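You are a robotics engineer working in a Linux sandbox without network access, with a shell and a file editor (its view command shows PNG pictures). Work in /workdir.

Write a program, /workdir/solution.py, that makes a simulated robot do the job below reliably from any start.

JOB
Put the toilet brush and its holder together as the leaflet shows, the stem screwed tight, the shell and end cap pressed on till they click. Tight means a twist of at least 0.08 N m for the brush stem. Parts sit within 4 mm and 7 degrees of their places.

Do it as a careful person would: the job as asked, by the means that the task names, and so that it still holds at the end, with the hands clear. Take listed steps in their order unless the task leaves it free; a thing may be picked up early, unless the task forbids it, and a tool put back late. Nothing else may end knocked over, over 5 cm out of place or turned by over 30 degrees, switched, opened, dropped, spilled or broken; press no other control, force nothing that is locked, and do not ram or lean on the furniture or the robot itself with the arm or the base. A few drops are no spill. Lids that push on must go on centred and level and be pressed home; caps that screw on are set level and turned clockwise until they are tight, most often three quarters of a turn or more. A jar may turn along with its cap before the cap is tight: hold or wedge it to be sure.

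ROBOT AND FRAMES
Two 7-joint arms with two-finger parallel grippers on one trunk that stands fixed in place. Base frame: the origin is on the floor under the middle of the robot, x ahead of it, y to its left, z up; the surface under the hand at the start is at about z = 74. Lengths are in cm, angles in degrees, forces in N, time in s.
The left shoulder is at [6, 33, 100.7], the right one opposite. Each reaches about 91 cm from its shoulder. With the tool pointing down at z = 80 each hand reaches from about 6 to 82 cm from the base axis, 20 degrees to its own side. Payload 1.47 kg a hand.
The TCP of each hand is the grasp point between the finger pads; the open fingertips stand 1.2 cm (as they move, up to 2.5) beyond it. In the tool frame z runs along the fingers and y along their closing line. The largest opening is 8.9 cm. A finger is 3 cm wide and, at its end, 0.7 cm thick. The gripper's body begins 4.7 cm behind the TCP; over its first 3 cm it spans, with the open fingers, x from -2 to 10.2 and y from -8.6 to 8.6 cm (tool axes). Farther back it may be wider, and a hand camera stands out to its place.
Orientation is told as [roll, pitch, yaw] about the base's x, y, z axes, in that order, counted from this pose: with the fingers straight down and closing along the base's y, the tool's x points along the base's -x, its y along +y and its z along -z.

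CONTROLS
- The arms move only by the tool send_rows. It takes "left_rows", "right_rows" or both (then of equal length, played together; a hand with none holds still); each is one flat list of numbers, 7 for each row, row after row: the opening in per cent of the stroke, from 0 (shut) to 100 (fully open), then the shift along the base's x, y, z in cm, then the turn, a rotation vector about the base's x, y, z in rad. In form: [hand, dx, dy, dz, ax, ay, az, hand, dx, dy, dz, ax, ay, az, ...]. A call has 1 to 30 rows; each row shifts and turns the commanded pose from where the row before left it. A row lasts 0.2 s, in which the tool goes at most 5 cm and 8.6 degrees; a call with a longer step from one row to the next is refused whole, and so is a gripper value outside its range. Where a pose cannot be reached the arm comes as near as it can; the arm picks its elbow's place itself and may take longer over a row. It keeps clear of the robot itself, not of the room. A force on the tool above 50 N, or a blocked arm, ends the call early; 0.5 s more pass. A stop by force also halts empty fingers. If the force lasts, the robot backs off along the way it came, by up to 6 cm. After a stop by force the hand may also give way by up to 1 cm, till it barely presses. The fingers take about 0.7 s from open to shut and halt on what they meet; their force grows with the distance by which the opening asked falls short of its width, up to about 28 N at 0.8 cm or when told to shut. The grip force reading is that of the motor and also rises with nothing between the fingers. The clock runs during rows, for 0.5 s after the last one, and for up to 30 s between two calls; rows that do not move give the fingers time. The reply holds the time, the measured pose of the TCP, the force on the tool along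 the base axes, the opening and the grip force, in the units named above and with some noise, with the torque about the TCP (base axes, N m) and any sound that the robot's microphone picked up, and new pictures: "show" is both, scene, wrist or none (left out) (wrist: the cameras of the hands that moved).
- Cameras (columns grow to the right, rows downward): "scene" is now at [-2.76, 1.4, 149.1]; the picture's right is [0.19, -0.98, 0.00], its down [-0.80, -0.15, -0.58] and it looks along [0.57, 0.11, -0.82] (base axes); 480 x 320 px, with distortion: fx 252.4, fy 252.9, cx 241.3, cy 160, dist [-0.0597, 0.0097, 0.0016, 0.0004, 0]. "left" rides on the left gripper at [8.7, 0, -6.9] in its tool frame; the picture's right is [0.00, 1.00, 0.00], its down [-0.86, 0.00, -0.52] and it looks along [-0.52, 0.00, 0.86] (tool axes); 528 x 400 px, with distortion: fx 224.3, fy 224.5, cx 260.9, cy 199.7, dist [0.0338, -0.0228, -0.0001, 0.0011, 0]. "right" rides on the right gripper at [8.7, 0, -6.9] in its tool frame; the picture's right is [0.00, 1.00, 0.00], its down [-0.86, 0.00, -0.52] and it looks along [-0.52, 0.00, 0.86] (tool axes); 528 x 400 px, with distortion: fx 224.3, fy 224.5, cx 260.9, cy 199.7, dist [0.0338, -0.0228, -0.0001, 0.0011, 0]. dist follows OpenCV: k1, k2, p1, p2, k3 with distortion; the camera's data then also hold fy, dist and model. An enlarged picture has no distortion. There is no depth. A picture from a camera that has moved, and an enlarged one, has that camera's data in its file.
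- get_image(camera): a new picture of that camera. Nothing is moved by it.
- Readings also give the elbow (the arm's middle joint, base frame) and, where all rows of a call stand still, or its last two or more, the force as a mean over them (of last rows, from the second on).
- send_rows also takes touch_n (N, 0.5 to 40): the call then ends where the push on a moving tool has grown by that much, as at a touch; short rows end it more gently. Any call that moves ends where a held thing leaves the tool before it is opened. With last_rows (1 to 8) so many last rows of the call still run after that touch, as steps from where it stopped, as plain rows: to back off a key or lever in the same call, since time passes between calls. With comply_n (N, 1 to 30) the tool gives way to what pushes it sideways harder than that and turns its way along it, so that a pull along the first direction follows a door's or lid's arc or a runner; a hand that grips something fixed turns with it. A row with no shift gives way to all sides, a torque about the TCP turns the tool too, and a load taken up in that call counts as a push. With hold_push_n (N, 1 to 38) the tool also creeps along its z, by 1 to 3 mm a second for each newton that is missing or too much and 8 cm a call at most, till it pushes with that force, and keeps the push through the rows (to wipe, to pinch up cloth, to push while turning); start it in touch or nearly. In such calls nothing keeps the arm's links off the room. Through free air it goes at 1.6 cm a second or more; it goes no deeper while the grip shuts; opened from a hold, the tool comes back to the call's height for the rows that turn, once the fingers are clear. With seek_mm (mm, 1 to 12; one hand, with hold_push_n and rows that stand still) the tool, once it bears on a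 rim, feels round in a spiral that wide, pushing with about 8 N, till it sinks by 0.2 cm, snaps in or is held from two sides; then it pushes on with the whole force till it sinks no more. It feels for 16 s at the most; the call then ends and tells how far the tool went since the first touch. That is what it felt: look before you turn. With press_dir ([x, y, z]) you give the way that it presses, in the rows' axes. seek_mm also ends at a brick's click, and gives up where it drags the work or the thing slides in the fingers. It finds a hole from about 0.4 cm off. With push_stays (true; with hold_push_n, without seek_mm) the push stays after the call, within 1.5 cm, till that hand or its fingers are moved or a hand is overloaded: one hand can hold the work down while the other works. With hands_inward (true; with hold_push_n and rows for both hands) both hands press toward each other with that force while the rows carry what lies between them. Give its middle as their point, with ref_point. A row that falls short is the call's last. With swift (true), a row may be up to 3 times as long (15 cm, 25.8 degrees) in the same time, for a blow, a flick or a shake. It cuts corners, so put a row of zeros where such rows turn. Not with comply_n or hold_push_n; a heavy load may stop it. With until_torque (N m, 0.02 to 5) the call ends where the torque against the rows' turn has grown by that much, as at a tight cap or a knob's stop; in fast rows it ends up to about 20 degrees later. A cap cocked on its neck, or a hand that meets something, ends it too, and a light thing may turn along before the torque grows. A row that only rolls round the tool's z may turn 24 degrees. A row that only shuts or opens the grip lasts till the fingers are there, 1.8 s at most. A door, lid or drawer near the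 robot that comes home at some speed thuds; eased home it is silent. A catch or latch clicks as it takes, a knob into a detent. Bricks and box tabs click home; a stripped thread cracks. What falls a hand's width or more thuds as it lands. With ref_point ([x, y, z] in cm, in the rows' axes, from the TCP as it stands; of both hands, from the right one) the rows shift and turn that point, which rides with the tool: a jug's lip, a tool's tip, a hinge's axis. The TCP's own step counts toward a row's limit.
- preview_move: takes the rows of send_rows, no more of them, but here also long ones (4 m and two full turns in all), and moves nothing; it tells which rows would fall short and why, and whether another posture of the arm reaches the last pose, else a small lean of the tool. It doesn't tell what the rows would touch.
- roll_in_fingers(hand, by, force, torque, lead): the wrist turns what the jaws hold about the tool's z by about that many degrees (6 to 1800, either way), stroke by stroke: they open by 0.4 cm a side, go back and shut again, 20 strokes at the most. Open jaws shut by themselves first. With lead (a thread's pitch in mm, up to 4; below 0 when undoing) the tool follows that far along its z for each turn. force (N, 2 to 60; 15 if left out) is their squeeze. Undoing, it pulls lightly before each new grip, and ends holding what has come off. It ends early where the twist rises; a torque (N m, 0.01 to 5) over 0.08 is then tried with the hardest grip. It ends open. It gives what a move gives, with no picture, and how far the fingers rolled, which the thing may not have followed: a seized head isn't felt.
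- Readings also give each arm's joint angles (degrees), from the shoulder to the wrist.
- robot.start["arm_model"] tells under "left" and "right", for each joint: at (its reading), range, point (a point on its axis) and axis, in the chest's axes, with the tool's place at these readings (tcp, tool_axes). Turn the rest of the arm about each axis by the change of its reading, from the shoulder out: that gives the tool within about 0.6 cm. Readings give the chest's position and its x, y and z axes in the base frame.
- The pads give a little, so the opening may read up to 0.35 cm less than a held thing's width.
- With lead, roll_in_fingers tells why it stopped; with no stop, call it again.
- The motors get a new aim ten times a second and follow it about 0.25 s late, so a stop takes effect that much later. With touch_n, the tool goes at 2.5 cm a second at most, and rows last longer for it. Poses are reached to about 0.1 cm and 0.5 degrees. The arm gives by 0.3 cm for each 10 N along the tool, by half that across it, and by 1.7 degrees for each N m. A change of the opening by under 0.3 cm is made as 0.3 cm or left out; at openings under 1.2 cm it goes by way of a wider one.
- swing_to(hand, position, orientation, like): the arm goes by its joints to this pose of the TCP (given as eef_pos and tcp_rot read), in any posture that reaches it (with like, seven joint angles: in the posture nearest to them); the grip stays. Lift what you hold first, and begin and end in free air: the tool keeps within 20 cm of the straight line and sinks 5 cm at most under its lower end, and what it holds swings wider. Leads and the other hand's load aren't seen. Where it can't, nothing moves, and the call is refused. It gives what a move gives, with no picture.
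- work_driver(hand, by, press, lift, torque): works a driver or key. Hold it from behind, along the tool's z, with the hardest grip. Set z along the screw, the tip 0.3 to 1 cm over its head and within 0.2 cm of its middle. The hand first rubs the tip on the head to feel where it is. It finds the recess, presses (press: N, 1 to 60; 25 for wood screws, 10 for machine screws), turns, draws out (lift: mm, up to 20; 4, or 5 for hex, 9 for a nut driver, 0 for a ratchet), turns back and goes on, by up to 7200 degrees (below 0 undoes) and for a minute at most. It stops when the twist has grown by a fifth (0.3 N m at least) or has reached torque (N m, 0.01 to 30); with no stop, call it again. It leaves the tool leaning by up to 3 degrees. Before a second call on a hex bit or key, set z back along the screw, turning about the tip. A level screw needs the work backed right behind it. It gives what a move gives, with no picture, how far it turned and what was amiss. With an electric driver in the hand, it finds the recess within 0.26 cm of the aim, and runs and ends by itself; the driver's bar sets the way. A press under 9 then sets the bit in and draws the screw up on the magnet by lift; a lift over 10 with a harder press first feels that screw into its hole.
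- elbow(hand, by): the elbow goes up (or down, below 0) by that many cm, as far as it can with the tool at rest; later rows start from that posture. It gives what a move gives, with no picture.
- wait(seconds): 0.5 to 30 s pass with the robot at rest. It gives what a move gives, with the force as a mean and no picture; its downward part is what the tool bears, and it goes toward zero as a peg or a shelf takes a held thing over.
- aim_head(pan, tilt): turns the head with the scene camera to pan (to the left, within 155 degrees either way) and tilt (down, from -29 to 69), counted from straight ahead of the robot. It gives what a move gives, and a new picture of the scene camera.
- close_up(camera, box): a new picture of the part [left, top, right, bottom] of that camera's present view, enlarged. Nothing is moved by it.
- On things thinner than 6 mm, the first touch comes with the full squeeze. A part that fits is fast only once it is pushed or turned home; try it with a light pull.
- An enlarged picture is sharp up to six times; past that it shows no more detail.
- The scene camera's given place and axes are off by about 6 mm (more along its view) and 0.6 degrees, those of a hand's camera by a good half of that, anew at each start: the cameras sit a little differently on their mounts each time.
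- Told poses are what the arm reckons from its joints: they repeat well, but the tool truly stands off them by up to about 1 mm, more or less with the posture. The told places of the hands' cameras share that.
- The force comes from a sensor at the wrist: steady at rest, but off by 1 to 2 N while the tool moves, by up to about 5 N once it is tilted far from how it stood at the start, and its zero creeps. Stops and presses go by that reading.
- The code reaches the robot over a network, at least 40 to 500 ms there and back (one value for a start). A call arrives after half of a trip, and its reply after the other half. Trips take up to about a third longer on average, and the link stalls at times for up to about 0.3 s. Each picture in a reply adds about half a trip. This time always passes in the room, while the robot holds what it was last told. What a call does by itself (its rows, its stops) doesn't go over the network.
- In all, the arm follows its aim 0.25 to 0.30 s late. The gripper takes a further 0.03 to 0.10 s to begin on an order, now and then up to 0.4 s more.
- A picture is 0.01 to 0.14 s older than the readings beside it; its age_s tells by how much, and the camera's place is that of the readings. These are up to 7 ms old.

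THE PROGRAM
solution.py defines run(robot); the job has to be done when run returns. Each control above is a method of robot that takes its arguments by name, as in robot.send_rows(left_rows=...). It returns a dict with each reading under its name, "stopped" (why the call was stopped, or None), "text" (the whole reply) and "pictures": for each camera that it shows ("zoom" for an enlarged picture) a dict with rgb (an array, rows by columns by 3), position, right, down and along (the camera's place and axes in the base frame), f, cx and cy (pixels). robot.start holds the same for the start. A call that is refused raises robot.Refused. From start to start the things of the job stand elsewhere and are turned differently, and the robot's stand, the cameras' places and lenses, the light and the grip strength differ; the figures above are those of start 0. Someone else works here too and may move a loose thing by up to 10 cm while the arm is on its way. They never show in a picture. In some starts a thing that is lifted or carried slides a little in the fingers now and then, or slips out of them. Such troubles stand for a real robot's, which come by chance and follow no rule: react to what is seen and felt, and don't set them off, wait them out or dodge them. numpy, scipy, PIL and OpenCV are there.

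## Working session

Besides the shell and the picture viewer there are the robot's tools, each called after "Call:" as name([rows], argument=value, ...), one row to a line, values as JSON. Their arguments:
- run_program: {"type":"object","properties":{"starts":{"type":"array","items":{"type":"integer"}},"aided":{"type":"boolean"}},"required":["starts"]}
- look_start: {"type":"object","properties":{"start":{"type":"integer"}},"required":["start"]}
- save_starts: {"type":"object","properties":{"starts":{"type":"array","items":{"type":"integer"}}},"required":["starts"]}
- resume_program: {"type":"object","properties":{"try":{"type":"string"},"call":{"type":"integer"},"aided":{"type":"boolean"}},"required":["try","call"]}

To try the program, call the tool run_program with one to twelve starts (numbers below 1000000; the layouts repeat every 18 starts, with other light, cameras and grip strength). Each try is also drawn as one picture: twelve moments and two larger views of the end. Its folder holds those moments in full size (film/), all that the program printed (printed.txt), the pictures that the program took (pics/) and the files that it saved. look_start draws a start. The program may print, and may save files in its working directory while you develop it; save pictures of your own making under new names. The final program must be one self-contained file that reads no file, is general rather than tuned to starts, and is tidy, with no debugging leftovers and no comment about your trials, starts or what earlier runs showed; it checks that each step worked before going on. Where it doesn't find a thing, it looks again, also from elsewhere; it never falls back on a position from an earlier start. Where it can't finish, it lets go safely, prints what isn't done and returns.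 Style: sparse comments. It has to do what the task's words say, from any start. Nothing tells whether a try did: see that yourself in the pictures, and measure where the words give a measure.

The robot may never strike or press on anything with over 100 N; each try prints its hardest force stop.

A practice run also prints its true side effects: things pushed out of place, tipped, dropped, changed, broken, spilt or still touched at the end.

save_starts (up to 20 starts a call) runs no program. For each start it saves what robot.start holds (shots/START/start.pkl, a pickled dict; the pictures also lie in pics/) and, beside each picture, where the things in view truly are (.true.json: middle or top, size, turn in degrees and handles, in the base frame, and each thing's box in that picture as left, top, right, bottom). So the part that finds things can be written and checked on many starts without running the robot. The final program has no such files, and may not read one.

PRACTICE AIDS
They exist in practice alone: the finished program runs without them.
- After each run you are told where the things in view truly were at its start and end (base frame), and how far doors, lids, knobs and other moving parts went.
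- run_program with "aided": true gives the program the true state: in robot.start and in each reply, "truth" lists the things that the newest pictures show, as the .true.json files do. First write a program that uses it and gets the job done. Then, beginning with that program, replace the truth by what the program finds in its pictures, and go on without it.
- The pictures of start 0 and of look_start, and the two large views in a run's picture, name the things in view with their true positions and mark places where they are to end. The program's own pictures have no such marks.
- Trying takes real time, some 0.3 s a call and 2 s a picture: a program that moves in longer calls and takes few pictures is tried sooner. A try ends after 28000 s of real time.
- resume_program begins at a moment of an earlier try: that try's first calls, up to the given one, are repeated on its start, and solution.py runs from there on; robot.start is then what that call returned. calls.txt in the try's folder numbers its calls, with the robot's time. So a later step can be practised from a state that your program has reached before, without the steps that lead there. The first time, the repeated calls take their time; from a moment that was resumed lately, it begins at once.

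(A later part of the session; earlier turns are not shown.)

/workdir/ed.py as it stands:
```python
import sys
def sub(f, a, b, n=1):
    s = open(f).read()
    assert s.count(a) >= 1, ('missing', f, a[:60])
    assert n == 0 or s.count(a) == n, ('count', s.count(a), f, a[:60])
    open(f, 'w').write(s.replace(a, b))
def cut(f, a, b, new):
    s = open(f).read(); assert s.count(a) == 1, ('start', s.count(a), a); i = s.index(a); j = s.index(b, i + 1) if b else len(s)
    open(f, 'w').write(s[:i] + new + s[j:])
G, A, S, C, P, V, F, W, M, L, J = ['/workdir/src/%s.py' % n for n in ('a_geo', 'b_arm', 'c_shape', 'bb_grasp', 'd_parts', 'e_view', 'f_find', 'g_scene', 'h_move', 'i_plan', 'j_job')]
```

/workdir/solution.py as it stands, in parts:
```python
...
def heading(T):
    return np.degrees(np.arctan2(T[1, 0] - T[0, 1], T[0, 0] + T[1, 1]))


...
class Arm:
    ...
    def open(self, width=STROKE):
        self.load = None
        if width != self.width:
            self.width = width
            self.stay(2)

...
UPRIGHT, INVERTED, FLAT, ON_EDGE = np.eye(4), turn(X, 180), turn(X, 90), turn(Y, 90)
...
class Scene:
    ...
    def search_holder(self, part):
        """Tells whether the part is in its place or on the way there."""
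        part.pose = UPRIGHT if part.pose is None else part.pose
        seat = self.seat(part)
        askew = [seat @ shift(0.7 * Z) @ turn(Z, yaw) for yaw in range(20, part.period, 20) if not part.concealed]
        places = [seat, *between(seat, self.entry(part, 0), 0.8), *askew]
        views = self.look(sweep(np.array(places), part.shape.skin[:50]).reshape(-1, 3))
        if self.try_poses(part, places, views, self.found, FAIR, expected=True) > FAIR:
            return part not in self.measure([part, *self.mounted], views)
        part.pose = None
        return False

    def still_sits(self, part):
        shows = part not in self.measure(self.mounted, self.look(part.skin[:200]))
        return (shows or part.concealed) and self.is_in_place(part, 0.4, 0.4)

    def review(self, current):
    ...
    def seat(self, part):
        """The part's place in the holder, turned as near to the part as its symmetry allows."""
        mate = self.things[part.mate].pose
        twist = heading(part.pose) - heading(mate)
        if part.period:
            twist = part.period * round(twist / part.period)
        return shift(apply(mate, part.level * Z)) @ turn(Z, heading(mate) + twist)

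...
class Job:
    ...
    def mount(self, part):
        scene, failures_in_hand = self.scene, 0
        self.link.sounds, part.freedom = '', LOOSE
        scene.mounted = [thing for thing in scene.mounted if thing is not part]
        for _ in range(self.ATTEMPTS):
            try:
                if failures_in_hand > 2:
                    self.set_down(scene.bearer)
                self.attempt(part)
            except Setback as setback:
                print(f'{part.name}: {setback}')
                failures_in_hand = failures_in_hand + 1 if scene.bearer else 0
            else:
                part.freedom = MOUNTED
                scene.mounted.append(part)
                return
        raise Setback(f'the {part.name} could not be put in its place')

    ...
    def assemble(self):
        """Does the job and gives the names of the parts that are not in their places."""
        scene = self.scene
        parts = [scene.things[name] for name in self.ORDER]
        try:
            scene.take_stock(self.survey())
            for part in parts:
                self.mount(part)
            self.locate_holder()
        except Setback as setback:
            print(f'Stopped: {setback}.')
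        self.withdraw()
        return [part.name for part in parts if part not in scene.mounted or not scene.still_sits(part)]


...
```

```bash
cd /workdir && cat src/bb_grasp.py src/c_shape.py src/e_view.py src/f_find.py
```

```text
# ---------------------------------------------------------------- grasps

class Grasp:
    """A pose of the tool in a part's frame. Only one that seats may put the part in its place."""

    def __init__(self, tool, width, cost, seats):
        self.tool, self.width, self.cost, self.seats = tool, width, cost, seats
        self.opening = min(width + 2.2, STROKE)
        self.approach = [tool @ shift(-gap * Z) for gap in (6, 3, 0)]
        self.raising = []

    def boxes(self, slack=-0.3):
        """The room that the hand takes up, open and shut."""
        return np.r_[hand_boxes(self.width + slack)[:2], hand_boxes(self.opening)]


class Hook(Grasp):
    """For a lying tube, too wide for the hand: one finger raises its mouth, then both pinch its upper wall."""

    def __init__(self, mouth, length, wall, skew, roll, seats):
        wrist = turn(Y, skew) @ DOWN @ turn(Z, roll)
        super().__init__(mouth @ shift((2.9 - wall / 2) * Y) @ wrist, wall, 0.5 + abs(skew) / 40, seats)
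        self.opening = 3.6

        def tool(rise, gap=0, back=0):
            rim = apply(turn(X, -rise, (0, -2.9, -length)), (3 - wall) * Y)
            return mouth @ shift(rim) @ turn(X, -40) @ shift((self.opening / 2 - gap) * Y) @ wrist @ shift(-back * Z)

        self.approach = [tool(0, 0.7, back) for back in (6, 3, 0)]
        self.raising = [tool(rise) for rise in range(0, 34, 3)]


def hooks(mouth, length, wall, seats):
    return [Hook(mouth, length, wall, skew, roll, seats) for skew in range(-54, 55, 18) for roll in (0, 180)]


def pinches(height, width, tilts, yaws=(0,), seats=False, cost=0):
    """Grasps across a part's axis at that height: with the middle of the pads, their end or one of their corners."""
    spots = (0, 1.6, 0), (0, 0.7, 0.3), (0.9, 0.55, 0.8), (-0.9, 0.55, 0.8)
    tilts = sorted({sign * tilt for tilt in tilts for sign in (1, -1)} - {-180})
    return [Grasp(shift(height * Z) @ turn(Z, yaw) @ turn(Y, tilt) @ DOWN @ shift((across, 0, depth - tip(width))),
                  width, cost + weakness + seats * abs(tilt) / 50, seats)
            for tilt, yaw, (across, depth, weakness) in itertools.product(tilts, yaws, spots)
            if tilt % 180 or not across]


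def presses(height, opening, yaws=(0,)):
    """Ways to stand the fingertips on a part's top."""
    return [Grasp(shift((height + tip(opening)) * Z) @ turn(Z, yaw) @ DOWN, opening, 0, False) for yaw in yaws]

# ---------------------------------------------------------------- models of the things

def ring(a, b, z, power, count=48):
    t = (np.arange(count) + 0.5) * 2 * np.pi / count
    r = (np.abs(np.cos(t)) ** power + np.abs(np.sin(t)) ** power) ** (-1 / power)
    return np.c_[a * r * np.cos(t), b * r * np.sin(t), np.full(count, z)]


def oval(*profile):
    """Rings of the holder's section, each given by its offset from the shell's outside and its height."""
    return [ring(5 + offset, 2.9 + offset, z, 3) for offset, z in profile]


def round_(*profile, count=48):
    return [ring(radius, radius, z, 2, count) for radius, z in profile]


def square(*profile):
    return [ring(a, b, z, 1000, 4) for a, b, z in profile]


class Shape:
    """A solid made of lofts. Each is a closed run of rings: up the outside, then down the inside."""

    def __init__(self, *lofts, spacing=0.2):
        ends, faces, triangles = [], [], []
        for loft in map(np.array, lofts):
            ahead, aside = np.roll(loft, -1, 0), np.roll(loft, -1, 1)
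            across = np.roll(ahead, -1, 1)
            normal = unit(np.cross(aside - ahead, across - loft))
            ends += [(loft, aside), (loft, ahead)]
            faces += [(normal, np.roll(normal, 1, 0)), (normal, np.roll(normal, 1, 1))]
            triangles += [(loft, aside, across), (loft, across, ahead)]
        ends, faces, triangles = (np.concatenate([np.stack(group, 2).reshape(-1, len(group), 3) for group in groups])
                                  for groups in (ends, faces, triangles))
        sides = triangles[:, 1:] - triangles[:, :1]
        areas = norm(np.cross(sides[:, 0], sides[:, 1]), axis=1) / 2
        self.triangles = triangles[areas > 1e-6]

        edges = ends[:, 1] - ends[:, 0]
        run = np.cumsum(norm(edges, axis=1))
        marks = np.arange(spacing / 2, run[-1], spacing)
        edge = np.searchsorted(run, marks)
        self.tangents, self.faces = unit(edges[edge]), faces[edge]
        self.marks = ends[edge, 1] - self.tangents * (run[edge] - marks)[:, None]
        self.sharp = self.faces.prod(1).sum(1) < 0.9

        random = np.random.default_rng(0)
        chosen = random.choice(len(areas), int(areas.sum() / spacing ** 2), p=areas / areas.sum())
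        spread = (random.dirichlet([1, 1, 1], len(chosen))[..., None] * triangles[chosen]).sum(1)
        self.skin = random.permutation(thinned(np.r_[self.marks[self.sharp], spread], 2 * spacing))
        self.tree = cKDTree(self.skin)
        self.box = np.array([self.skin.min(0), self.skin.max(0)])
        self.middle = self.box.mean(0)
        self.radius = norm(self.skin - self.middle, axis=1).max()
        self.step = 0.4 + 0.04 * self.radius

    def edges(self, eye, count):
        """Points and tangents of the outline and of the creases that are in sight from the eye."""
        facing = np.einsum('ijk,ik->ij', self.faces, eye - self.marks) > 0
        found = np.flatnonzero((facing[:, 0] != facing[:, 1]) | (facing[:, 0] & self.sharp))
        found = found[np.linspace(0, len(found) - 1, min(count, len(found))).astype(int)]
        found = found[~self.hides(eye, self.marks[found] + 0.02 * self.faces[found].sum(1))]
        return self.marks[found], self.tangents[found]

    @functools.cache
    def template(self, direction):
        """A few edge points about the middle, as seen from that direction."""
        marks, tangents = self.edges(self.middle + 50 * unit(np.array(direction)), 70)
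        return marks - self.middle, tangents

    def hides(self, eye, points):
        corners = self.triangles - eye
        planes = np.cross(np.roll(corners, 1, 1), np.roll(corners, -1, 1))
        volume = (planes[:, 0] * corners[:, 0]).sum(1)
        front = volume > 1e-6
        a, b, c = np.float32(planes[front]).transpose(1, 0, 2) @ np.float32(points - eye).T
        return ((np.minimum(np.minimum(a, b), c) > 0) & (a + b + c > np.float32(1.002 * volume[front, None]))).any(0)


# ---------------------------------------------------------------- vision

def told_pose(picture):
    return frame(picture['right'], picture['down'], picture['along'], picture['position'])


class Camera:
    """A camera with its told mount, on a hand or on the base, and the error found in that."""

    def __init__(self, name, picture, arm=None):
        self.name, self.arm = name, arm
        self.mount = inv(arm.tool) @ told_pose(picture) if arm else told_pose(picture)
        self.size = np.array(picture['rgb'].shape[1::-1])
        self.f, self.centre = picture['f'], np.array([picture['cx'], picture['cy']])
        self.error = np.eye(4)
        self.table_tint = np.zeros(3)


def sample(image, pixels):
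    """The image's values at an array of pixels; zero outside of it."""
    count = pixels.size // 2
    grid = np.resize(np.float32(pixels), (count // 256 + 1, 256, 2))
    values = cv2.remap(image, grid, None, cv2.INTER_LINEAR).reshape(-1, 3)
    return values[:count].reshape(*pixels.shape[:-1], 3)


class Sight:
    """What a camera has before it at one moment, with the arms that stand in its way."""

    def __init__(self, camera, figures):
        self.camera, self.figures = camera, figures
        self.pose = (camera.arm.tool @ camera.mount if camera.arm else camera.mount) @ camera.error
        self.f, self.centre = camera.f, camera.centre

    @property
    def eye(self):
        return self.pose[:3, 3]

    def project(self, points):
        local = (points - self.eye) @ self.pose[:3, :3]
        return local[..., :2] / np.maximum(local[..., 2:], 0.01) * self.f + self.centre

    def scale(self, point):
        """Pixels to the cm."""
        return self.f / max((point - self.eye) @ self.pose[:3, 2], 5)

    def shows(self, points):
        pixels = self.project(points)
        shown = ((pixels > 3) & (pixels < self.camera.size - 4)).all(1)
        for figure in self.figures:
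            shown[shown] = ~figure.hides(self.eye, points[shown])
        return shown

    def shows_of(self, thing, others, points):
        """Which of a thing's points are in sight past the others."""
        shown = self.shows(points)
        for other in others:
            if other is not thing and other.may_hide(self.eye, thing):
                back = inv(other.pose)
                shown[shown] = ~other.shape.hides(apply(back, self.eye), apply(back, points[shown]))
        return shown


class View(Sight):
    """A picture, freed of its distortion."""

    def __init__(self, camera, picture, figures):
        super().__init__(camera, figures)
        self.told = told_pose(picture)
        self.pose = self.told @ camera.error
        self.f, self.centre = picture['f'], np.array([picture['cx'], picture['cy']])
        self.rgb = np.ascontiguousarray(picture['rgb'])
        if 'dist' in picture:
            lens, plain = (np.array([[self.f, 0, self.centre[0]], [0, fy, self.centre[1]], [0, 0, 1]])
                           for fy in (picture['fy'], self.f))
            self.rgb = cv2.undistort(self.rgb, lens, np.array(picture['dist'], float), None, plain)
        smooth = cv2.GaussianBlur(np.float32(self.rgb), (0, 0), 0.7)
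        self.tint = cv2.transform(np.log(smooth + 6), np.array([[1 / 3] * 3, [-1, 1, 0], [0, -1, 1]]))
        light = cv2.GaussianBlur(smooth.mean(2), (0, 0), 4)[..., None] + 30
        self.slopes = [cv2.Scharr(smooth, -1, *order) / 32 / light for order in ((1, 0), (0, 1))]
        self.faint = 0.01 + 2.5 * float(np.median(norm(self.slopes[0][::4, ::4], axis=2)))

    def is_blank(self, points):
        """Which points fall where the picture has no edge nearby."""
        power = cv2.dilate(np.hypot(*self.slopes), np.ones((5, 5)))
        return self.shows(points) & (norm(sample(power, self.project(points)), axis=1) < 1.5 * self.faint)

    def normals(self, points, tangents):
        return unit(self.project(points + 0.01 * tangents) - self.project(points)) @ [[0, 1], [-1, 0]]

    def likeness(self, tint, points):
        """How well the picture's colour at the points agrees with a tint."""
        off = (sample(self.tint, self.project(points)) - self.camera.table_tint - tint[0]) / tint[1]
        return np.exp(-0.5 * (off ** 2).sum(-1))

    def edge_field(self, blur):
        """The direction of the edges round each pixel, as a vector at twice their angle."""
        dx, dy = self.slopes
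        xx, xy, yy = (dx * dx).sum(2), (dx * dy).sum(2), (dy * dy).sum(2)
        power = cv2.dilate(xx + yy, np.ones((3, 3))) + self.faint ** 2
        return blur * cv2.GaussianBlur(np.dstack([xx - yy, 2 * xy]) / power[..., None], (0, 0), blur)


class Match:
    """The picture's edges that lie near each point of a thing's edges, measured across them."""

    def __init__(self, view, thing, others, reach, count):
        self.view, self.thing = view, thing
        marks, tangents = thing.shape.edges(apply(inv(thing.pose), view.eye), count)
        points = apply(thing.pose, marks)
        shown = view.shows_of(thing, others, points)
        self.marks, self.share = marks[shown], shown.mean()
        if not shown.any():
            return
        self.scale = view.scale(thing.middle)
        self.pixels = view.project(points[shown])
        self.normals = view.normals(points[shown], tangents[shown] @ thing.pose[:3, :3].T)
        half = int(max(reach * self.scale, 4))
        steps = np.arange(-half, half + 1.)
        dx, dy = (sample(slope, self.pixels[:, None] + steps[:, None] * self.normals[:, None])
                  for slope in view.slopes)
        nx, ny = self.normals.T[..., None, None]
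        across, along = norm(dx * nx + dy * ny, axis=2), norm(dx * ny - dy * nx, axis=2)
        before, here, after = across[:, :-2], across[:, 1:-1], across[:, 2:]
        peak = (here > before) & (here >= after)
        self.steps = steps[1:-1] + peak * (after - before) / np.maximum(4 * here - 2 * before - 2 * after, 1e-9)
        power = peak * np.maximum(here - 1.5 * along[:, 1:-1], 0) ** 2
        self.strength = power / (power + view.faint ** 2)

    def weigh(self, blur):
        """For each point, how well an edge bears it out, and how many pixels away that edge is."""
        points = apply(self.thing.pose, self.marks)
        gaps = self.steps - ((self.view.project(points) - self.pixels) * self.normals).sum(1, keepdims=True)
        weights = self.strength * np.exp(-0.5 * gaps ** 2 / self.variance(blur))
        return weights.max(1), (weights ** 2 * gaps).sum(1) / ((weights ** 2).sum(1) + 1e-12)

    def variance(self, blur):
        return (blur * self.scale) ** 2 + 1

    def slopes(self):
        """How the points move across their edges as the thing moves, and as the camera does."""
        points, R = apply(self.thing.pose, self.marks), self.view.pose[:3, :3]
        local = (points - self.view.eye) @ R
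        slope = np.c_[self.normals, -(self.normals * local[:, :2]).sum(1) / local[:, 2]] * self.view.f / local[:, 2:]
        return (np.c_[slope @ R.T, np.cross(points - self.thing.middle, slope @ R.T)],
                -np.c_[slope, np.cross(local, slope)])


def match_all(things, views, others, reach, count):
    matches = [Match(view, thing, others, reach, count) for view in views for thing in things]
    return [match for match in matches if len(match.marks) > 5]


def small_move(twist):
    return pose(cv2.Rodrigues(twist[3:])[0], twist[:3])


def fit(things, views, others=(), blurs=(0.4, 0.2, 0.08, 0.03), count=300, anchor=None, calibrate=False):
    """Moves the things till their edges lie on those of the views; mounted ones are drawn to a common axis.

    Each camera but that of the anchor arm may give way a little; when calibrating, it keeps what it gave.
    """
    cameras = list({view.camera: None for view in views})
    slots = {item: np.arange(6) + 6 * i for i, item in enumerate([*things, *cameras])}
    slack = [0.5 if calibrate else 0.005 if anchor and camera.arm is anchor else 0.05 for camera in cameras]
    stiffness = np.concatenate([thing.freedom for thing in things] + [[s] * 3 + [s / 50] * 3 for s in slack]) ** -2.
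    origins = [(thing.pose, thing.middle) for thing in things]
    stack = [thing for thing in things if thing.freedom is MOUNTED]
    state = np.zeros(len(stiffness))
    for view in views:
        view.pose = view.told @ view.camera.error
    for blur in blurs:
        matches = match_all(things, views, others, 3 * blur, count)
        for _ in range(4):
            H, g = np.diag(stiffness), -stiffness * state
            for match in matches:
                support, gaps = match.weigh(blur)
                J, slot = np.hstack(match.slopes()), np.r_[slots[match.thing], slots[match.view.camera]]
                weighted = J.T * support / match.variance(blur) * 200 / count
                H[np.ix_(slot, slot)] += weighted @ J
                g[slot] += weighted @ gaps
            for (lower, upper), axis in itertools.product(zip(stack, stack[1:]), (0, 1)):
                slot, spring = [slots[lower][axis], slots[upper][axis]], np.array([600, -600])
                H[np.ix_(slot, slot)] += [spring, -spring]
                g[slot] += spring * (upper.middle - lower.middle)[axis]
            state += np.linalg.solve(H, g)
            for thing, (origin, middle) in zip(things, origins):
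                thing.pose = shift(middle) @ small_move(state[slots[thing]]) @ shift(-middle) @ origin
            for view in views:
                view.pose = view.told @ view.camera.error @ small_move(state[slots[view.camera]])
    if calibrate:
        for camera in cameras:
            camera.error = camera.error @ small_move(state[slots[camera]])


def evidence(thing, views, others, expected=False):
    """How well the views bear out the thing's pose: about 1 where it is right.

    Where the thing is expected, it matters less whether its colour is right and whether much of it is in sight.
    """
    total, weight, colourless = (0, 0.02, 0.85) if expected else (0, 0.1, 0.4)
    for match in match_all([thing], views, others, 0.1, 200):
        inside = apply(thing.pose, thing.shape.skin[:150])
        inside = inside[match.view.shows_of(thing, others, inside)]
        colour = match.view.likeness(thing.tint, inside).mean() if len(inside) else 0
        total += match.share * match.weigh(0.03)[0].mean() * min(1, colourless + 1.5 * colour)
        weight += match.share
    return total / weight / thing.clarity


def guesses(thing, rest, views, spots):
    """Poses of a thing resting in the given way on one of the spots, the likeliest first."""
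    shape, step = thing.shape, thing.shape.step
    spots = spots - apply(rest, shape.skin - shape.middle)[:, 2].min() * Z
    shown = np.array([view.shows(spots) for view in views])
    probes = spots[:, None] + 0.7 * apply(rest, shape.skin[:10] - shape.middle)
    colour = (shown * [view.likeness(thing.tint, probes).mean(1) for view in views]).sum(0) / (shown.sum(0) + 0.1)
    spots, shown, colour = spots[colour > 0.25], shown[:, colour > 0.25], colour[colour > 0.25]
    if not len(spots):
        return
    fields = [view.edge_field(0.55 * step * view.scale(spots[seen].mean(0))) if seen.any() else None
              for view, seen in zip(views, shown)]
    period = thing.period if abs(rest[2, 2]) > 0.99 else 360
    yaws = np.arange(0, period + 1e-6, np.degrees(1.4 * step / shape.radius))
    turns = [turn(Z, yaw) @ rest for yaw in yaws]
    scores = np.zeros((len(turns), len(spots)))
    cells = np.floor((spots[:, :2] - spots[:, :2].min(0)) / 14) @ [100, 1]
    for cell, (view, field, seen) in itertools.product(np.unique(cells), zip(views, fields, shown)):
        chosen = np.flatnonzero((cells == cell) & seen)
        if len(chosen):
            for score, T in zip(scores, turns):
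                score[chosen] += template_score(shape, T[:3, :3], spots[chosen], view, field)
    scores *= (1 + colour) / (shown.sum(0) + 1)
    while scores.max() > 0:
        best, spot = np.unravel_index(scores.argmax(), scores.shape)
        yield shift(spots[spot]) @ turns[best] @ shift(-shape.middle)
        alike = (yaws - yaws[best] + 25) % (period or 1) < 50
        scores[np.ix_(alike, norm(spots - spots[spot], axis=1) < 2.5 * step)] = 0


def template_score(shape, R, spots, view, field):
    """How well the edges of the shape, turned by R, agree with the view's at each of some nearby spots."""
    centre = spots.mean(0)
    marks, tangents = shape.template(tuple(np.round(5 * unit(view.eye - centre) @ R)))
    marks = marks @ R.T
    nx, ny = view.normals(centre + marks, tangents @ R.T).T
    axes = view.pose[:3, :3]
    x, y, z = np.float32((spots - view.eye) @ axes).T[..., None] + np.float32(marks @ axes).T[:, None]
    z = np.float32(view.f) / z
    u, v = np.float32(view.centre)
    found = cv2.remap(field, x * z + u, y * z + v, cv2.INTER_NEAREST)
    return found.reshape(len(spots), -1) @ np.float32(np.c_[nx * nx - ny * ny, 2 * nx * ny]).ravel() / len(marks)


def stereo_points(left, right):
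    """The points that two views taken side by side show clearly."""
    base = right.eye - left.eye
    along = unit(np.cross(base, left.pose[:3, 1]))
    common = frame(unit(base), np.cross(along, unit(base)), along, left.eye)
    lens = np.array([[left.f, 0, left.centre[0]], [0, left.f, left.centre[1]], [0, 0, 1]])
    padded = lens + 64 * np.outer(X, Z)
    pair = [cv2.warpPerspective(view.rgb, padded @ common[:3, :3].T @ view.pose[:3, :3] @ inv(lens),
                                (view.camera.size + (64, 0)).tolist()) for view in (left, right)]
    matcher = cv2.StereoSGBM_create(0, 64, 5, 600, 2400, 1, uniquenessRatio=15, speckleWindowSize=150, speckleRange=1)
    disparity = matcher.compute(*pair) / 16
    texture = np.abs(cv2.Sobel(cv2.GaussianBlur(pair[0], (0, 0), 1), cv2.CV_32F, 1, 0)).max(2)
    rows, columns = np.nonzero((disparity > 9) & (disparity < 62) & (texture > 25))
    rays = np.c_[columns, rows, np.ones(len(rows))] @ inv(padded).T
    points = apply(common, rays * left.f * norm(base) / disparity[rows, columns, None])
    return points[left.shows(points) & right.shows(points)]
```

```bash
cd /workdir && cat > /tmp/e.py <<'E'
from ed import *
sub(W, "        part.pose = UPRIGHT if part.pose is None else part.pose\n", "")
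sub(W, "        twist = heading(part.pose) - heading(mate)\n", "        twist = 0 if part.pose is None else heading(part.pose) - heading(mate)\n")
sub(W, """    def still_sits(self, part):
""", """    def still_sits(self, part):
        if part not in self.mounted:
            return False
""")
sub(J, "if part not in scene.mounted or not scene.still_sits(part)]", "if not scene.still_sits(part)]")
sub(J, """        except Setback as setback:
            print(f'Stopped: {setback}.')""", """        except (Setback, ValueError) as trouble:
            print(f'Stopped: {trouble}.')""")
E
PYTHONPATH=. python3 /tmp/e.py; cat src/*.py > solution.py; python3 -m pyflakes solution.py 2>&1 | head; python3 - <<'E'
import ast, re, collections
s = open('/workdir/solution.py').read(); t = ast.parse(s)
w = collections.Counter(re.findall(r'[A-Za-z_]\w*', s))
names = {n.name for n in ast.walk(t) if isinstance(n, (ast.FunctionDef, ast.ClassDef))} | {n.id for n in ast.walk(t) if isinstance(n, ast.Name) and isinstance(n.ctx, ast.Store)} | {n.attr for n in ast.walk(t) if isinstance(n, ast.Attribute) and isinstance(n.ctx, ast.Store)}
print([n for n in names if w[n] < 2], max(map(len, s.split('\n'))), s.count('\n'))
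for m in re.finditer(r'(\n+)(# -{10}|class |def )', s):
    if len(m[1]) != 3 and not s[:m.start()].split('\n')[-1].startswith('# --'): print('blank', len(m[1]), s[m.end():m.end() + 90].split('\n')[0])
E
```

```text
python3.13: No module named pyflakes
['__call__'] 120 1832
blank 2 ------------------------------------------------------ models of the things
blank 2 ------------------------------------------------------ vision
```

```bash
cd /workdir && sed -i '1i\\' src/c_shape.py src/e_view.py && cat src/*.py > solution.py && grep -n -B4 -E '^# -{10}.*(models of|vision)|^# Mean and' solution.py | cut -c1-100; python3 -c "import solution"
```

```text
414-    """Ways to stand the fingertips on a part's top."""
415-    return [Grasp(shift((height + tip(opening)) * Z) @ turn(Z, yaw) @ DOWN, opening, 0, False) f
416-
417-
418:# ---------------------------------------------------------------- models of the things
--
494-        a, b, c = np.float32(planes[front]).transpose(1, 0, 2) @ np.float32(points - eye).T
495-        return ((np.minimum(np.minimum(a, b), c) > 0) & (a + b + c > np.float32(1.002 * volume[f
496-
497-
498:# Mean and spread of log brightness, green over red and blue over green, each against the table'
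--
693-    presses = presses(2, 0)
694-    clicks = True
695-
696-
697:# ---------------------------------------------------------------- vision
```

Call:
run_program(starts=[1008,1009,1010,1011,1012,1013,1014,1015,1016])

```text
start 1008: the program ran to its end; ended at 724 s after 552 calls; force stops 0; side effects: none; picture: runs/039_start1008/film.png
truly, at the start (base frame, cm): holder foot middle [49.0, 13.1, 74.9], turned -173.0 degrees; drip cup middle [44.3, 42.8, 79.6], turned -140.0 degrees; brush head middle [39.4, 2.3, 80.9], turned 11.0 degrees; splash guard middle [36.9, 26.4, 75.2], turned -109.0 degrees; handle grip middle [53.3, 3.2, 78.2], turned 65.0 degrees; holder shell middle [49.8, 28.6, 76.9], turned 97.0 degrees; brush stem middle [55.3, -20.9, 83.0], turned -92.0 degrees; end cap middle [60.0, 0.6, 75.0], turned -93.0 degrees; brush parts board middle [45.4, -15.1, 75.6], turned -92.0 degrees; cistern block box middle [61.0, -33.5, 78.1], turned -86.0 degrees; holder parts board middle [47.2, 46.2, 74.5], turned -94.0 degrees; cistern block box middle [70.0, -33.0, 78.1], turned -96.0 degrees; brush leaflet middle [78.2, 14.3, 87.3], turned -92.0 degrees
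truly, at the end (base frame, cm): holder foot middle [48.7, 12.9, 74.9], turned -168.0 degrees; drip cup middle [48.6, 12.9, 81.7], turned -170.0 degrees; brush head middle [48.6, 12.9, 84.2], turned 12.0 degrees; splash guard middle [48.7, 12.9, 87.0], turned -171.0 degrees; handle grip middle [48.6, 12.9, 101.3], turned 130.0 degrees; holder shell middle [48.7, 12.9, 80.1], turned -168.0 degrees; brush stem middle [48.6, 12.9, 98.3], turned 31.0 degrees; end cap middle [48.6, 12.9, 106.6], turned -115.0 degrees; cistern block box middle [61.0, -33.5, 78.1], turned -86.0 degrees; brush parts board middle [45.4, -15.2, 75.6], turned -92.0 degrees; holder parts board middle [47.2, 46.2, 74.5], turned -94.0 degrees; yellow display tray left front ear middle [56.1, -48.9, 74.1], turned to 0.0 degrees (shut 90.0, open 0.0); bleach ticket middle [53.6, 77.2, 77.1], turned -90.0 degrees
truly, parts that move: yellow display tray left front ear turns from 90 (shut) to 0 (open) degrees: 0 at the start, 0 to 0 on the way, 0 at the end; yellow display tray left inner wall turns from 90 (shut) to 0 (open) degrees: 0 at the start, 0 to 0 on the way, 0 at the end; yellow display tray left wall top turns from 90 (shut) to 0 (open) degrees: 0 at the start, 0 to 0 on the way, 0 at the end; yellow display tray front wall turns from 90 (shut) to 0 (open) degrees: 0 at the start, 0 to 0 on the way, 0 at the end; yellow display tray left outer wall turns from 90 (shut) to 0 (open) degrees: 0 at the start, 0 to 0 on the way, 0 at the end; yellow display tray left back ear turns from 90 (shut) to 0 (open) degrees: 0 at the start, 0 to 0 on the way, 0 at the end
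shell: it is not as it was
stem: it is not tight yet
grip: it is not as it was
The brush and its holder are put together.

start 1009: the program ran to its end; ended at 563 s after 424 calls; force stops 0; side effects: none; picture: runs/039_start1009/film.png
truly, at the start (base frame, cm): holder foot middle [48.2, 15.6, 74.9], turned -49.0 degrees; drip cup middle [46.4, 47.2, 79.6], turned -93.0 degrees; brush head middle [31.3, 7.9, 80.9], turned -104.0 degrees; splash guard middle [53.7, 34.0, 75.7], turned 112.0 degrees; handle grip middle [64.7, -10.4, 75.1], turned -97.0 degrees; holder shell middle [40.4, 33.4, 77.3], turned -26.0 degrees; brush stem middle [54.0, -17.0, 83.0], turned -99.0 degrees; end cap middle [39.2, -25.7, 75.0], turned -22.0 degrees; brush parts board middle [45.0, -10.0, 75.6], turned -99.0 degrees; brush leaflet middle [74.6, 20.2, 87.3], turned -87.0 degrees; holder parts board middle [46.4, 47.2, 74.5], turned -93.0 degrees; cistern block box middle [61.0, -33.5, 78.1], turned -86.0 degrees
truly, at the end (base frame, cm): holder foot middle [48.2, 15.6, 74.9], turned -49.0 degrees; drip cup middle [48.1, 15.6, 81.7], turned 132.0 degrees; brush head middle [48.2, 15.5, 84.2], turned -48.0 degrees; splash guard middle [48.2, 15.6, 87.0], turned 132.0 degrees; handle grip middle [48.2, 15.5, 101.3], turned -172.0 degrees; holder shell middle [48.2, 15.6, 80.1], turned -49.0 degrees; brush stem middle [48.2, 15.5, 98.3], turned 39.0 degrees; end cap middle [48.1, 15.5, 106.6], turned 23.0 degrees; cistern block box middle [61.0, -33.5, 78.1], turned -86.0 degrees; holder parts board middle [46.4, 47.2, 74.5], turned -93.0 degrees; yellow display tray left front ear middle [56.1, -48.9, 74.1], turned to 0.0 degrees (shut 90.0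, open 0.0); bleach ticket middle [53.6, 77.2, 77.1], turned -90.0 degrees
truly, parts that move: yellow display tray left front ear turns from 90 (shut) to 0 (open) degrees: 0 at the start, 0 to 0 on the way, 0 at the end; yellow display tray left inner wall turns from 90 (shut) to 0 (open) degrees: 0 at the start, 0 to 0 on the way, 0 at the end; yellow display tray left wall top turns from 90 (shut) to 0 (open) degrees: 0 at the start, 0 to 0 on the way, 0 at the end; yellow display tray left outer wall turns from 90 (shut) to 0 (open) degrees: 0 at the start, 0 to 0 on the way, 0 at the end; yellow display tray left back ear turns from 90 (shut) to 0 (open) degrees: 0 at the start, 0 to 0 on the way, 0 at the end; yellow display tray front wall turns from 90 (shut) to 0 (open) degrees: 0 at the start, 0 to 0 on the way, 0 at the end
The brush and its holder are put together.

start 1010: the program ran to its end; ended at 956 s after 707 calls; force stops 0; side effects: none; picture: runs/039_start1010/film.png
truly, at the start (base frame, cm): holder foot middle [54.2, 15.6, 74.9], turned -145.0 degrees; drip cup middle [47.3, 46.9, 79.6], turned -84.0 degrees; brush head middle [35.0, 7.3, 80.9], turned -76.0 degrees; splash guard middle [53.0, 33.8, 75.6], turned -105.0 degrees; handle grip middle [43.3, 4.4, 78.2], turned 44.0 degrees; holder shell middle [64.7, 50.9, 77.4], turned -129.0 degrees; brush stem middle [55.2, -24.1, 83.0], turned -96.0 degrees; end cap middle [52.6, 4.2, 75.0], turned -129.0 degrees; holder parts board middle [47.3, 46.9, 74.5], turned -84.0 degrees; brush parts board middle [45.8, -17.6, 75.6], turned -96.0 degrees; brush leaflet middle [75.1, 18.9, 87.3], turned -91.0 degrees; cistern block box middle [61.0, -33.5, 78.1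], turned -86.0 degrees; cistern block box middle [70.0, -33.0, 78.1], turned -96.0 degrees
truly, at the end (base frame, cm): holder foot middle [54.3, 15.6, 74.9], turned -145.0 degrees; drip cup middle [54.3, 15.5, 81.7], turned -145.0 degrees; brush head middle [54.4, 15.5, 84.2], turned -144.0 degrees; splash guard middle [54.4, 15.5, 87.0], turned -145.0 degrees; handle grip middle [43.3, 4.4, 78.2], turned 44.0 degrees; holder shell middle [54.3, 15.6, 80.1], turned -145.0 degrees; brush stem middle [53.9, 4.8, 75.0], turned 113.0 degrees; end cap middle [52.0, 6.3, 75.0], turned -126.0 degrees; cistern block box middle [61.0, -33.5, 78.1], turned -86.0 degrees; brush parts board middle [45.8, -17.6, 75.6], turned -96.0 degrees; holder parts board middle [47.3, 46.9, 74.5], turned -84.0 degrees; yellow display tray left front ear middle [56.1, -48.9, 74.1], turned to 0.0 degrees (shut 90.0, open 0.0); bleach ticket middle [52.1, 77.1, 77.1], turned -89.0 degrees
truly, parts that move: yellow display tray left front ear turns from 90 (shut) to 0 (open) degrees: 0 at the start, 0 to 0 on the way, 0 at the end; yellow display tray left inner wall turns from 90 (shut) to 0 (open) degrees: 0 at the start, 0 to 0 on the way, 0 at the end; yellow display tray left wall top turns from 90 (shut) to 0 (open) degrees: 0 at the start, 0 to 0 on the way, 0 at the end; yellow display tray left outer wall turns from 90 (shut) to 0 (open) degrees: 0 at the start, 0 to 0 on the way, 0 at the end; yellow display tray front wall turns from 90 (shut) to 0 (open) degrees: 0 at the start, 0 to 0 on the way, 0 at the end; yellow display tray left back ear turns from 90 (shut) to 0 (open) degrees: 0 at the start, 0 to 0 on the way, 0 at the end
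stem: it slipped out of the fingers
stem: it had to be pushed to a freer spot
stem: it had to be pushed to a freer spot
stem: it is not as it was
stem: something is in the way of the fingers
stem: it is not as it was
stem: it is not as it was
stem: it is not as it was
stem: it is not as it was
stem: it is not as it was
stem: it is not as it was
stem: it is not as it was
Stopped: the stem could not be put in its place.
Not done. These are not in their places: stem, grip, cap.

start 1011: the program ran to its end; ended at 1079 s after 610 calls; force stops 0; side effects: none; picture: runs/039_start1011/film.png
truly, at the start (base frame, cm): holder foot middle [48.2, 9.6, 74.9], turned 131.0 degrees; drip cup middle [41.9, 39.8, 79.6], turned -84.0 degrees; brush head middle [40.2, -2.7, 80.9], turned -35.0 degrees; splash guard middle [32.2, 22.7, 75.2], turned -3.0 degrees; handle grip middle [28.8, 7.1, 78.2], turned -98.0 degrees; holder shell middle [22.9, 36.6, 77.2], turned -88.0 degrees; brush stem middle [48.9, -27.1, 83.0], turned -87.0 degrees; end cap middle [30.7, -31.4, 75.8], turned -159.0 degrees; brush parts board middle [38.6, -22.1, 75.6], turned -87.0 degrees; brush leaflet middle [71.2, 8.9, 87.3], turned -94.0 degrees; cistern block box middle [56.0, -38.5, 78.1], turned -86.0 degrees; holder parts board middle [41.9, 39.8, 74.5], turned -84.0 degrees; cistern block box middle [65.0, -38.0, 78.1], turned -96.0 degrees
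truly, at the end (base frame, cm): holder foot middle [48.3, 9.7, 74.9], turned 130.0 degrees; drip cup middle [48.4, 9.7, 81.7], turned 129.0 degrees; brush head middle [48.4, 9.6, 84.2], turned 129.0 degrees; splash guard middle [48.4, 9.6, 87.0], turned -50.0 degrees; handle grip middle [48.5, 9.7, 101.3], turned -30.0 degrees; holder shell middle [48.3, 9.7, 80.1], turned -50.0 degrees; brush stem middle [48.4, 9.6, 98.3], turned -47.0 degrees; end cap middle [48.4, 9.6, 106.6], turned -136.0 degrees; cistern block box middle [56.0, -38.5, 78.1], turned -86.0 degrees; brush parts board middle [38.6, -22.1, 75.6], turned -87.0 degrees; bleach ticket middle [48.6, 72.2, 77.1], turned -90.0 degrees; toilet cleaner ticket middle [53.4, 72.2, 77.1], turned -90.0 degrees; small toilet cleaner bottle middle [61.5, 65.1, 82.9], turned 78.0 degrees; cistern block box middle [65.0, -38.0, 78.1], turned -96.0 degrees; yellow display tray left front ear middle [51.1, -53.9, 74.1], turned to 0.0 degrees (shut 90.0, open 0.0); small floor cleaner bottle middle [61.6, 74.0, 82.9], turned -100.0 degrees
truly, parts that move: yellow display tray left inner wall turns from 90 (shut) to 0 (open) degrees: 0 at the start, 0 to 0 on the way, 0 at the end; yellow display tray left front ear turns from 90 (shut) to 0 (open) degrees: 0 at the start, 0 to 0 on the way, 0 at the end; yellow display tray left wall top turns from 90 (shut) to 0 (open) degrees: 0 at the start, 0 to 0 on the way, 0 at the end; yellow display tray left outer wall turns from 90 (shut) to 0 (open) degrees: 0 at the start, 0 to 0 on the way, 0 at the end; yellow display tray left back ear turns from 90 (shut) to 0 (open) degrees: 0 at the start, 0 to 0 on the way, 0 at the end; yellow display tray front wall turns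 from 90 (shut) to 0 (open) degrees: 0 at the start, 0 to 0 on the way, 0 at the end
shell: it slipped out of the fingers
head: it had to be pushed to a freer spot
head: it had to be pushed to a freer spot
The brush and its holder are put together.

start 1012: the program ran to its end; ended at 618 s after 461 calls; force stops 2, the hardest at 50 N; side effects: none; picture: runs/039_start1012/film.png
truly, at the start (base frame, cm): holder foot middle [55.6, 22.2, 74.9], turned -150.0 degrees; drip cup middle [47.6, 46.9, 79.6], turned 74.0 degrees; brush head middle [63.5, 4.3, 80.9], turned 140.0 degrees; splash guard middle [37.4, 14.5, 75.2], turned 131.0 degrees; handle grip middle [53.4, -20.0, 79.0], turned -84.0 degrees; holder shell middle [73.1, 55.4, 76.9], turned -99.0 degrees; brush stem middle [57.6, -16.8, 83.0], turned -86.0 degrees; end cap middle [54.7, 32.5, 75.0], turned -55.0 degrees; brush parts board middle [47.2, -12.0, 75.6], turned -86.0 degrees; brush leaflet middle [77.8, 20.9, 87.3], turned -91.0 degrees; holder parts board middle [46.0, 51.1, 74.5], turned -76.0 degrees; cistern block box middle [61.0, -28.5, 78.1], turned -86.0 degrees
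truly, at the end (base frame, cm): holder foot middle [56.1, 22.3, 74.9], turned -153.0 degrees; drip cup middle [56.1, 22.3, 81.7], turned 26.0 degrees; brush head middle [56.2, 22.4, 84.2], turned -154.0 degrees; splash guard middle [56.2, 22.3, 87.0], turned -154.0 degrees; handle grip middle [56.3, 22.4, 101.3], turned -62.0 degrees; holder shell middle [56.1, 22.3, 80.1], turned 28.0 degrees; brush stem middle [56.2, 22.4, 98.3], turned -21.0 degrees; end cap middle [56.2, 22.4, 106.6], turned -168.0 degrees; cistern block box middle [61.0, -28.5, 78.1], turned -86.0 degrees; holder parts board middle [46.0, 51.1, 74.5], turned -76.0 degrees; yellow display tray left front ear middle [56.1, -43.9, 74.1], turned to 0.0 degrees (shut 90.0, open 0.0); brush parts board middle [47.2, -12.0, 75.6], turned -86.0 degrees
truly, parts that move: yellow display tray left front ear turns from 90 (shut) to 0 (open) degrees: 0 at the start, 0 to 0 on the way, 0 at the end; yellow display tray left inner wall turns from 90 (shut) to 0 (open) degrees: 0 at the start, 0 to 0 on the way, 0 at the end; yellow display tray left wall top turns from 90 (shut) to 0 (open) degrees: 0 at the start, 0 to 0 on the way, 0 at the end; yellow display tray left outer wall turns from 90 (shut) to 0 (open) degrees: 0 at the start, 0 to 0 on the way, 0 at the end; yellow display tray front wall turns from 90 (shut) to 0 (open) degrees: 0 at the start, 0 to 0 on the way, 0 at the end; yellow display tray left back ear turns from 90 (shut) to 0 (open) degrees: 0 at the start, 0 to 0 on the way, 0 at the end
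guard: the fingers did not get hold of it
The brush and its holder are put together.

start 1013: the program ran to its end; ended at 635 s after 493 calls; force stops 0; side effects: none; picture: runs/039_start1013/film.png
truly, at the start (base frame, cm): holder foot middle [56.8, 25.1, 74.9], turned 66.0 degrees; drip cup middle [58.0, 60.5, 79.6], turned -104.0 degrees; brush head middle [62.8, -10.3, 81.7], turned 39.0 degrees; splash guard middle [69.9, 49.9, 76.0], turned -98.0 degrees; handle grip middle [65.8, 9.3, 78.2], turned 122.0 degrees; holder shell middle [45.8, 45.9, 77.2], turned 93.0 degrees; brush stem middle [68.1, -10.1, 83.0], turned -90.0 degrees; end cap middle [69.5, -5.9, 75.8], turned -32.0 degrees; brush parts board middle [58.1, -4.5, 75.6], turned -90.0 degrees; cistern block box middle [71.0, -23.5, 78.1], turned -86.0 degrees; cistern block box middle [80.0, -23.0, 78.1], turned -96.0 degrees
truly, at the end (base frame, cm): holder foot middle [56.7, 25.3, 74.9], turned 68.0 degrees; drip cup middle [56.7, 25.2, 81.7], turned -114.0 degrees; brush head middle [56.7, 25.2, 84.2], turned 67.0 degrees; splash guard middle [56.7, 25.2, 87.0], turned -114.0 degrees; handle grip middle [56.7, 25.1, 101.3], turned 164.0 degrees; holder shell middle [56.7, 25.3, 80.1], turned -112.0 degrees; brush stem middle [56.7, 25.2, 98.3], turned 34.0 degrees; end cap middle [56.7, 25.2, 106.6], turned -9.0 degrees
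truly, parts that move: yellow display tray left front ear turns from 90 (shut) to 0 (open) degrees: 0 at the start, 0 to 0 on the way, 0 at the end; yellow display tray left inner wall turns from 90 (shut) to 0 (open) degrees: 0 at the start, 0 to 0 on the way, 0 at the end; yellow display tray left wall top turns from 90 (shut) to 0 (open) degrees: 0 at the start, 0 to 0 on the way, 0 at the end; yellow display tray left outer wall turns from 90 (shut) to 0 (open) degrees: 0 at the start, 0 to 0 on the way, 0 at the end; yellow display tray left back ear turns from 90 (shut) to 0 (open) degrees: 0 at the start, 0 to 0 on the way, 0 at the end; yellow display tray front wall turns from 90 (shut) to 0 (open) degrees: 0 at the start, 0 to 0 on the way, 0 at the end
stem: it is not tight yet
The brush and its holder are put together.

start 1014: the program ran to its end; ended at 726 s after 523 calls; force stops 0; side effects: none; picture: runs/039_start1014/film.png
truly, at the start (base frame, cm): holder foot middle [59.7, 25.2, 74.9], turned -95.0 degrees; drip cup middle [50.2, 52.6, 79.6], turned -95.0 degrees; brush head middle [42.7, 21.3, 80.9], turned 37.0 degrees; splash guard middle [39.2, 33.5, 75.2], turned 115.0 degrees; handle grip middle [59.1, -5.0, 79.0], turned 33.0 degrees; holder shell middle [54.0, 40.6, 77.5], turned 171.0 degrees; brush stem middle [61.6, -15.2, 83.0], turned -91.0 degrees; end cap middle [49.7, 4.4, 75.0], turned -34.0 degrees; brush parts board middle [51.7, -9.5, 75.6], turned -91.0 degrees; cistern block box middle [66.0, -28.5, 78.1], turned -86.0 degrees; cistern block box middle [75.0, -28.0, 78.1], turned -96.0 degrees; holder parts board middle [50.2, 52.6, 74.5], turned -95.0 degrees
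truly, at the end (base frame, cm): holder foot middle [59.6, 25.5, 74.9], turned -91.0 degrees; drip cup middle [59.6, 25.5, 81.7], turned 87.0 degrees; brush head middle [59.6, 25.4, 84.2], turned 88.0 degrees; splash guard middle [59.6, 25.4, 87.0], turned 88.0 degrees; handle grip middle [59.6, 25.4, 101.3], turned -5.0 degrees; holder shell middle [59.6, 25.5, 80.1], turned 89.0 degrees; brush stem middle [59.6, 25.4, 98.3], turned -86.0 degrees; end cap middle [59.6, 25.4, 106.6], turned 156.0 degrees; holder parts board middle [50.2, 52.6, 74.5], turned -95.0 degrees; cistern block box middle [66.0, -28.5, 78.1], turned -86.0 degrees; yellow display tray left front ear middle [61.1, -43.9, 74.1], turned to 0.0 degrees (shut 90.0, open 0.0)
truly, parts that move: yellow display tray left front ear turns from 90 (shut) to 0 (open) degrees: 0 at the start, 0 to 0 on the way, 0 at the end; yellow display tray left inner wall turns from 90 (shut) to 0 (open) degrees: 0 at the start, 0 to 0 on the way, 0 at the end; yellow display tray left wall top turns from 90 (shut) to 0 (open) degrees: 0 at the start, 0 to 0 on the way, 0 at the end; yellow display tray left outer wall turns from 90 (shut) to 0 (open) degrees: 0 at the start, 0 to 0 on the way, 0 at the end; yellow display tray front wall turns from 90 (shut) to 0 (open) degrees: 0 at the start, 0 to 0 on the way, 0 at the end; yellow display tray left back ear turns from 90 (shut) to 0 (open) degrees: 0 at the start, 0 to 0 on the way, 0 at the end
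cap: the fingers did not get hold of it
The brush and its holder are put together.

start 1015: the program ran to its end; ended at 699 s after 419 calls; force stops 0; side effects: none; picture: runs/039_start1015/film.png
truly, at the start (base frame, cm): holder foot middle [51.0, 17.6, 74.9], turned -15.0 degrees; drip cup middle [48.8, 47.6, 79.6], turned -43.0 degrees; brush head middle [40.3, -20.2, 81.7], turned -22.0 degrees; splash guard middle [35.8, 42.1, 75.7], turned -62.0 degrees; handle grip middle [40.0, 17.2, 78.2], turned 123.0 degrees; holder shell middle [59.1, 34.8, 77.3], turned -33.0 degrees; brush stem middle [61.6, -17.6, 83.0], turned -88.0 degrees; end cap middle [61.3, 9.0, 75.0], turned 167.0 degrees; brush parts board middle [51.4, -12.4, 75.6], turned -88.0 degrees; cistern block box middle [66.0, -28.5, 78.1], turned -86.0 degrees; cistern block box middle [75.0, -28.0, 78.1], turned -96.0 degrees; yellow display tray left front ear middle [61.1, -43.9, 74.1], turned to 0.0 degrees (shut 90.0, open 0.0); yellow display tray left inner wall middle [70.5, -38.0, 74.1], turned to 0.0 degrees (shut 90.0, open 0.0); holder parts board middle [52.1, 49.1, 74.5], turned -91.0 degrees
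truly, at the end (base frame, cm): holder foot middle [51.5, 17.3, 74.9], turned -16.0 degrees; drip cup middle [51.5, 17.3, 81.7], turned -18.0 degrees; brush head middle [51.4, 17.2, 84.2], turned -19.0 degrees; splash guard middle [51.5, 17.3, 87.0], turned -18.0 degrees; handle grip middle [51.4, 17.2, 101.3], turned -173.0 degrees; holder shell middle [51.5, 17.3, 80.1], turned -16.0 degrees; brush stem middle [51.4, 17.2, 98.3], turned 33.0 degrees; end cap middle [51.4, 17.2, 106.6], turned 142.0 degrees; holder parts board middle [52.1, 49.1, 74.5], turned -91.0 degrees; cistern block box middle [66.0, -28.5, 78.1], turned -86.0 degrees; yellow display tray left front ear middle [61.1, -43.9, 74.1], turned to 0.0 degrees (shut 90.0, open 0.0)
truly, parts that move: yellow display tray left front ear turns from 90 (shut) to 0 (open) degrees: 0 at the start, 0 to 0 on the way, 0 at the end; yellow display tray left inner wall turns from 90 (shut) to 0 (open) degrees: 0 at the start, 0 to 0 on the way, 0 at the end; yellow display tray left wall top turns from 90 (shut) to 0 (open) degrees: 0 at the start, 0 to 0 on the way, 0 at the end; yellow display tray left outer wall turns from 90 (shut) to 0 (open) degrees: 0 at the start, 0 to 0 on the way, 0 at the end; yellow display tray front wall turns from 90 (shut) to 0 (open) degrees: 0 at the start, 0 to 0 on the way, 0 at the end; yellow display tray left back ear turns from 90 (shut) to 0 (open) degrees: 0 at the start, 0 to 0 on the way, 0 at the end
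The brush and its holder are put together.

start 1016: the program ran to its end; ended at 895 s after 600 calls; force stops 0; side effects: none; picture: runs/039_start1016/film.png
truly, at the start (base frame, cm): holder foot middle [48.1, 22.9, 74.9], turned -126.0 degrees; drip cup middle [38.7, 54.3, 79.6], turned 91.0 degrees; brush head middle [36.1, -6.7, 81.7], turned -120.0 degrees; splash guard middle [45.4, 39.2, 75.7], turned 126.0 degrees; handle grip middle [26.9, 0.6, 79.0], turned -29.0 degrees; holder shell middle [66.8, 56.6, 76.9], turned 127.0 degrees; brush stem middle [49.4, -6.0, 83.0], turned -99.0 degrees; end cap middle [62.5, -1.0, 75.0], turned -47.0 degrees; cistern block box middle [56.0, -23.5, 78.1], turned -86.0 degrees; brush parts board middle [40.4, 1.0, 75.6], turned -99.0 degrees; cistern block box middle [65.0, -23.0, 78.1], turned -96.0 degrees; brush leaflet middle [68.6, 25.8, 87.3], turned -90.0 degrees; yellow display tray left inner wall middle [60.5, -33.1, 74.1], turned to 0.0 degrees (shut 90.0, open 0.0); yellow display tray left front ear middle [51.1, -38.9, 74.1], turned to 0.0 degrees (shut 90.0, open 0.0); yellow display tray left wall top middle [60.5, -36.0, 74.1], turned to 0.0 degrees (shut 90.0, open 0.0); holder parts board middle [41.5, 51.6, 74.5], turned -87.0 degrees
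truly, at the end (base frame, cm): holder foot middle [47.8, 23.1, 74.9], turned -124.0 degrees; drip cup middle [47.7, 23.0, 81.7], turned -122.0 degrees; brush head middle [47.8, 22.9, 84.2], turned -122.0 degrees; splash guard middle [47.7, 23.0, 87.0], turned 58.0 degrees; handle grip middle [47.8, 22.9, 101.3], turned 82.0 degrees; holder shell middle [47.8, 23.1, 80.1], turned 57.0 degrees; brush stem middle [47.8, 22.9, 98.3], turned -73.0 degrees; end cap middle [47.8, 22.9, 106.6], turned 47.0 degrees; yellow display tray left front ear middle [51.1, -38.9, 74.1], turned to 0.0 degrees (shut 90.0, open 0.0); cistern block box middle [56.0, -23.5, 78.1], turned -86.0 degrees; holder parts board middle [41.5, 51.6, 74.5], turned -87.0 degrees; yellow display tray front wall middle [51.0, -53.0, 74.1], turned to 0.0 degrees (shut 90.0, open 0.0); yellow display tray left wall top middle [60.5, -36.0, 74.1], turned to 0.0 degrees (shut 90.0, open 0.0); yellow display tray left inner wall middle [60.5, -33.1, 74.1], turned to 0.0 degrees (shut 90.0, open 0.0); yellow display tray left outer wall middle [60.5, -39.0, 74.1], turned to 0.0 degrees (shut 90.0, open 0.0); cistern block box middle [65.0, -23.0, 78.1], turned -96.0 degrees
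truly, parts that move: yellow display tray left inner wall turns from 90 (shut) to 0 (open) degrees: 0 at the start, 0 to 0 on the way, 0 at the end; yellow display tray left front ear turns from 90 (shut) to 0 (open) degrees: 0 at the start, 0 to 0 on the way, 0 at the end; yellow display tray left wall top turns from 90 (shut) to 0 (open) degrees: 0 at the start, 0 to 0 on the way, 0 at the end; yellow display tray left outer wall turns from 90 (shut) to 0 (open) degrees: 0 at the start, 0 to 0 on the way, 0 at the end; yellow display tray left back ear turns from 90 (shut) to 0 (open) degrees: 0 at the start, 0 to 0 on the way, 0 at the end; yellow display tray front wall turns from 90 (shut) to 0 (open) degrees: 0 at the start, 0 to 0 on the way, 0 at the end
cup: it slipped out of the fingers
cup: it had to be pushed to a freer spot
The brush and its holder are put together.
```

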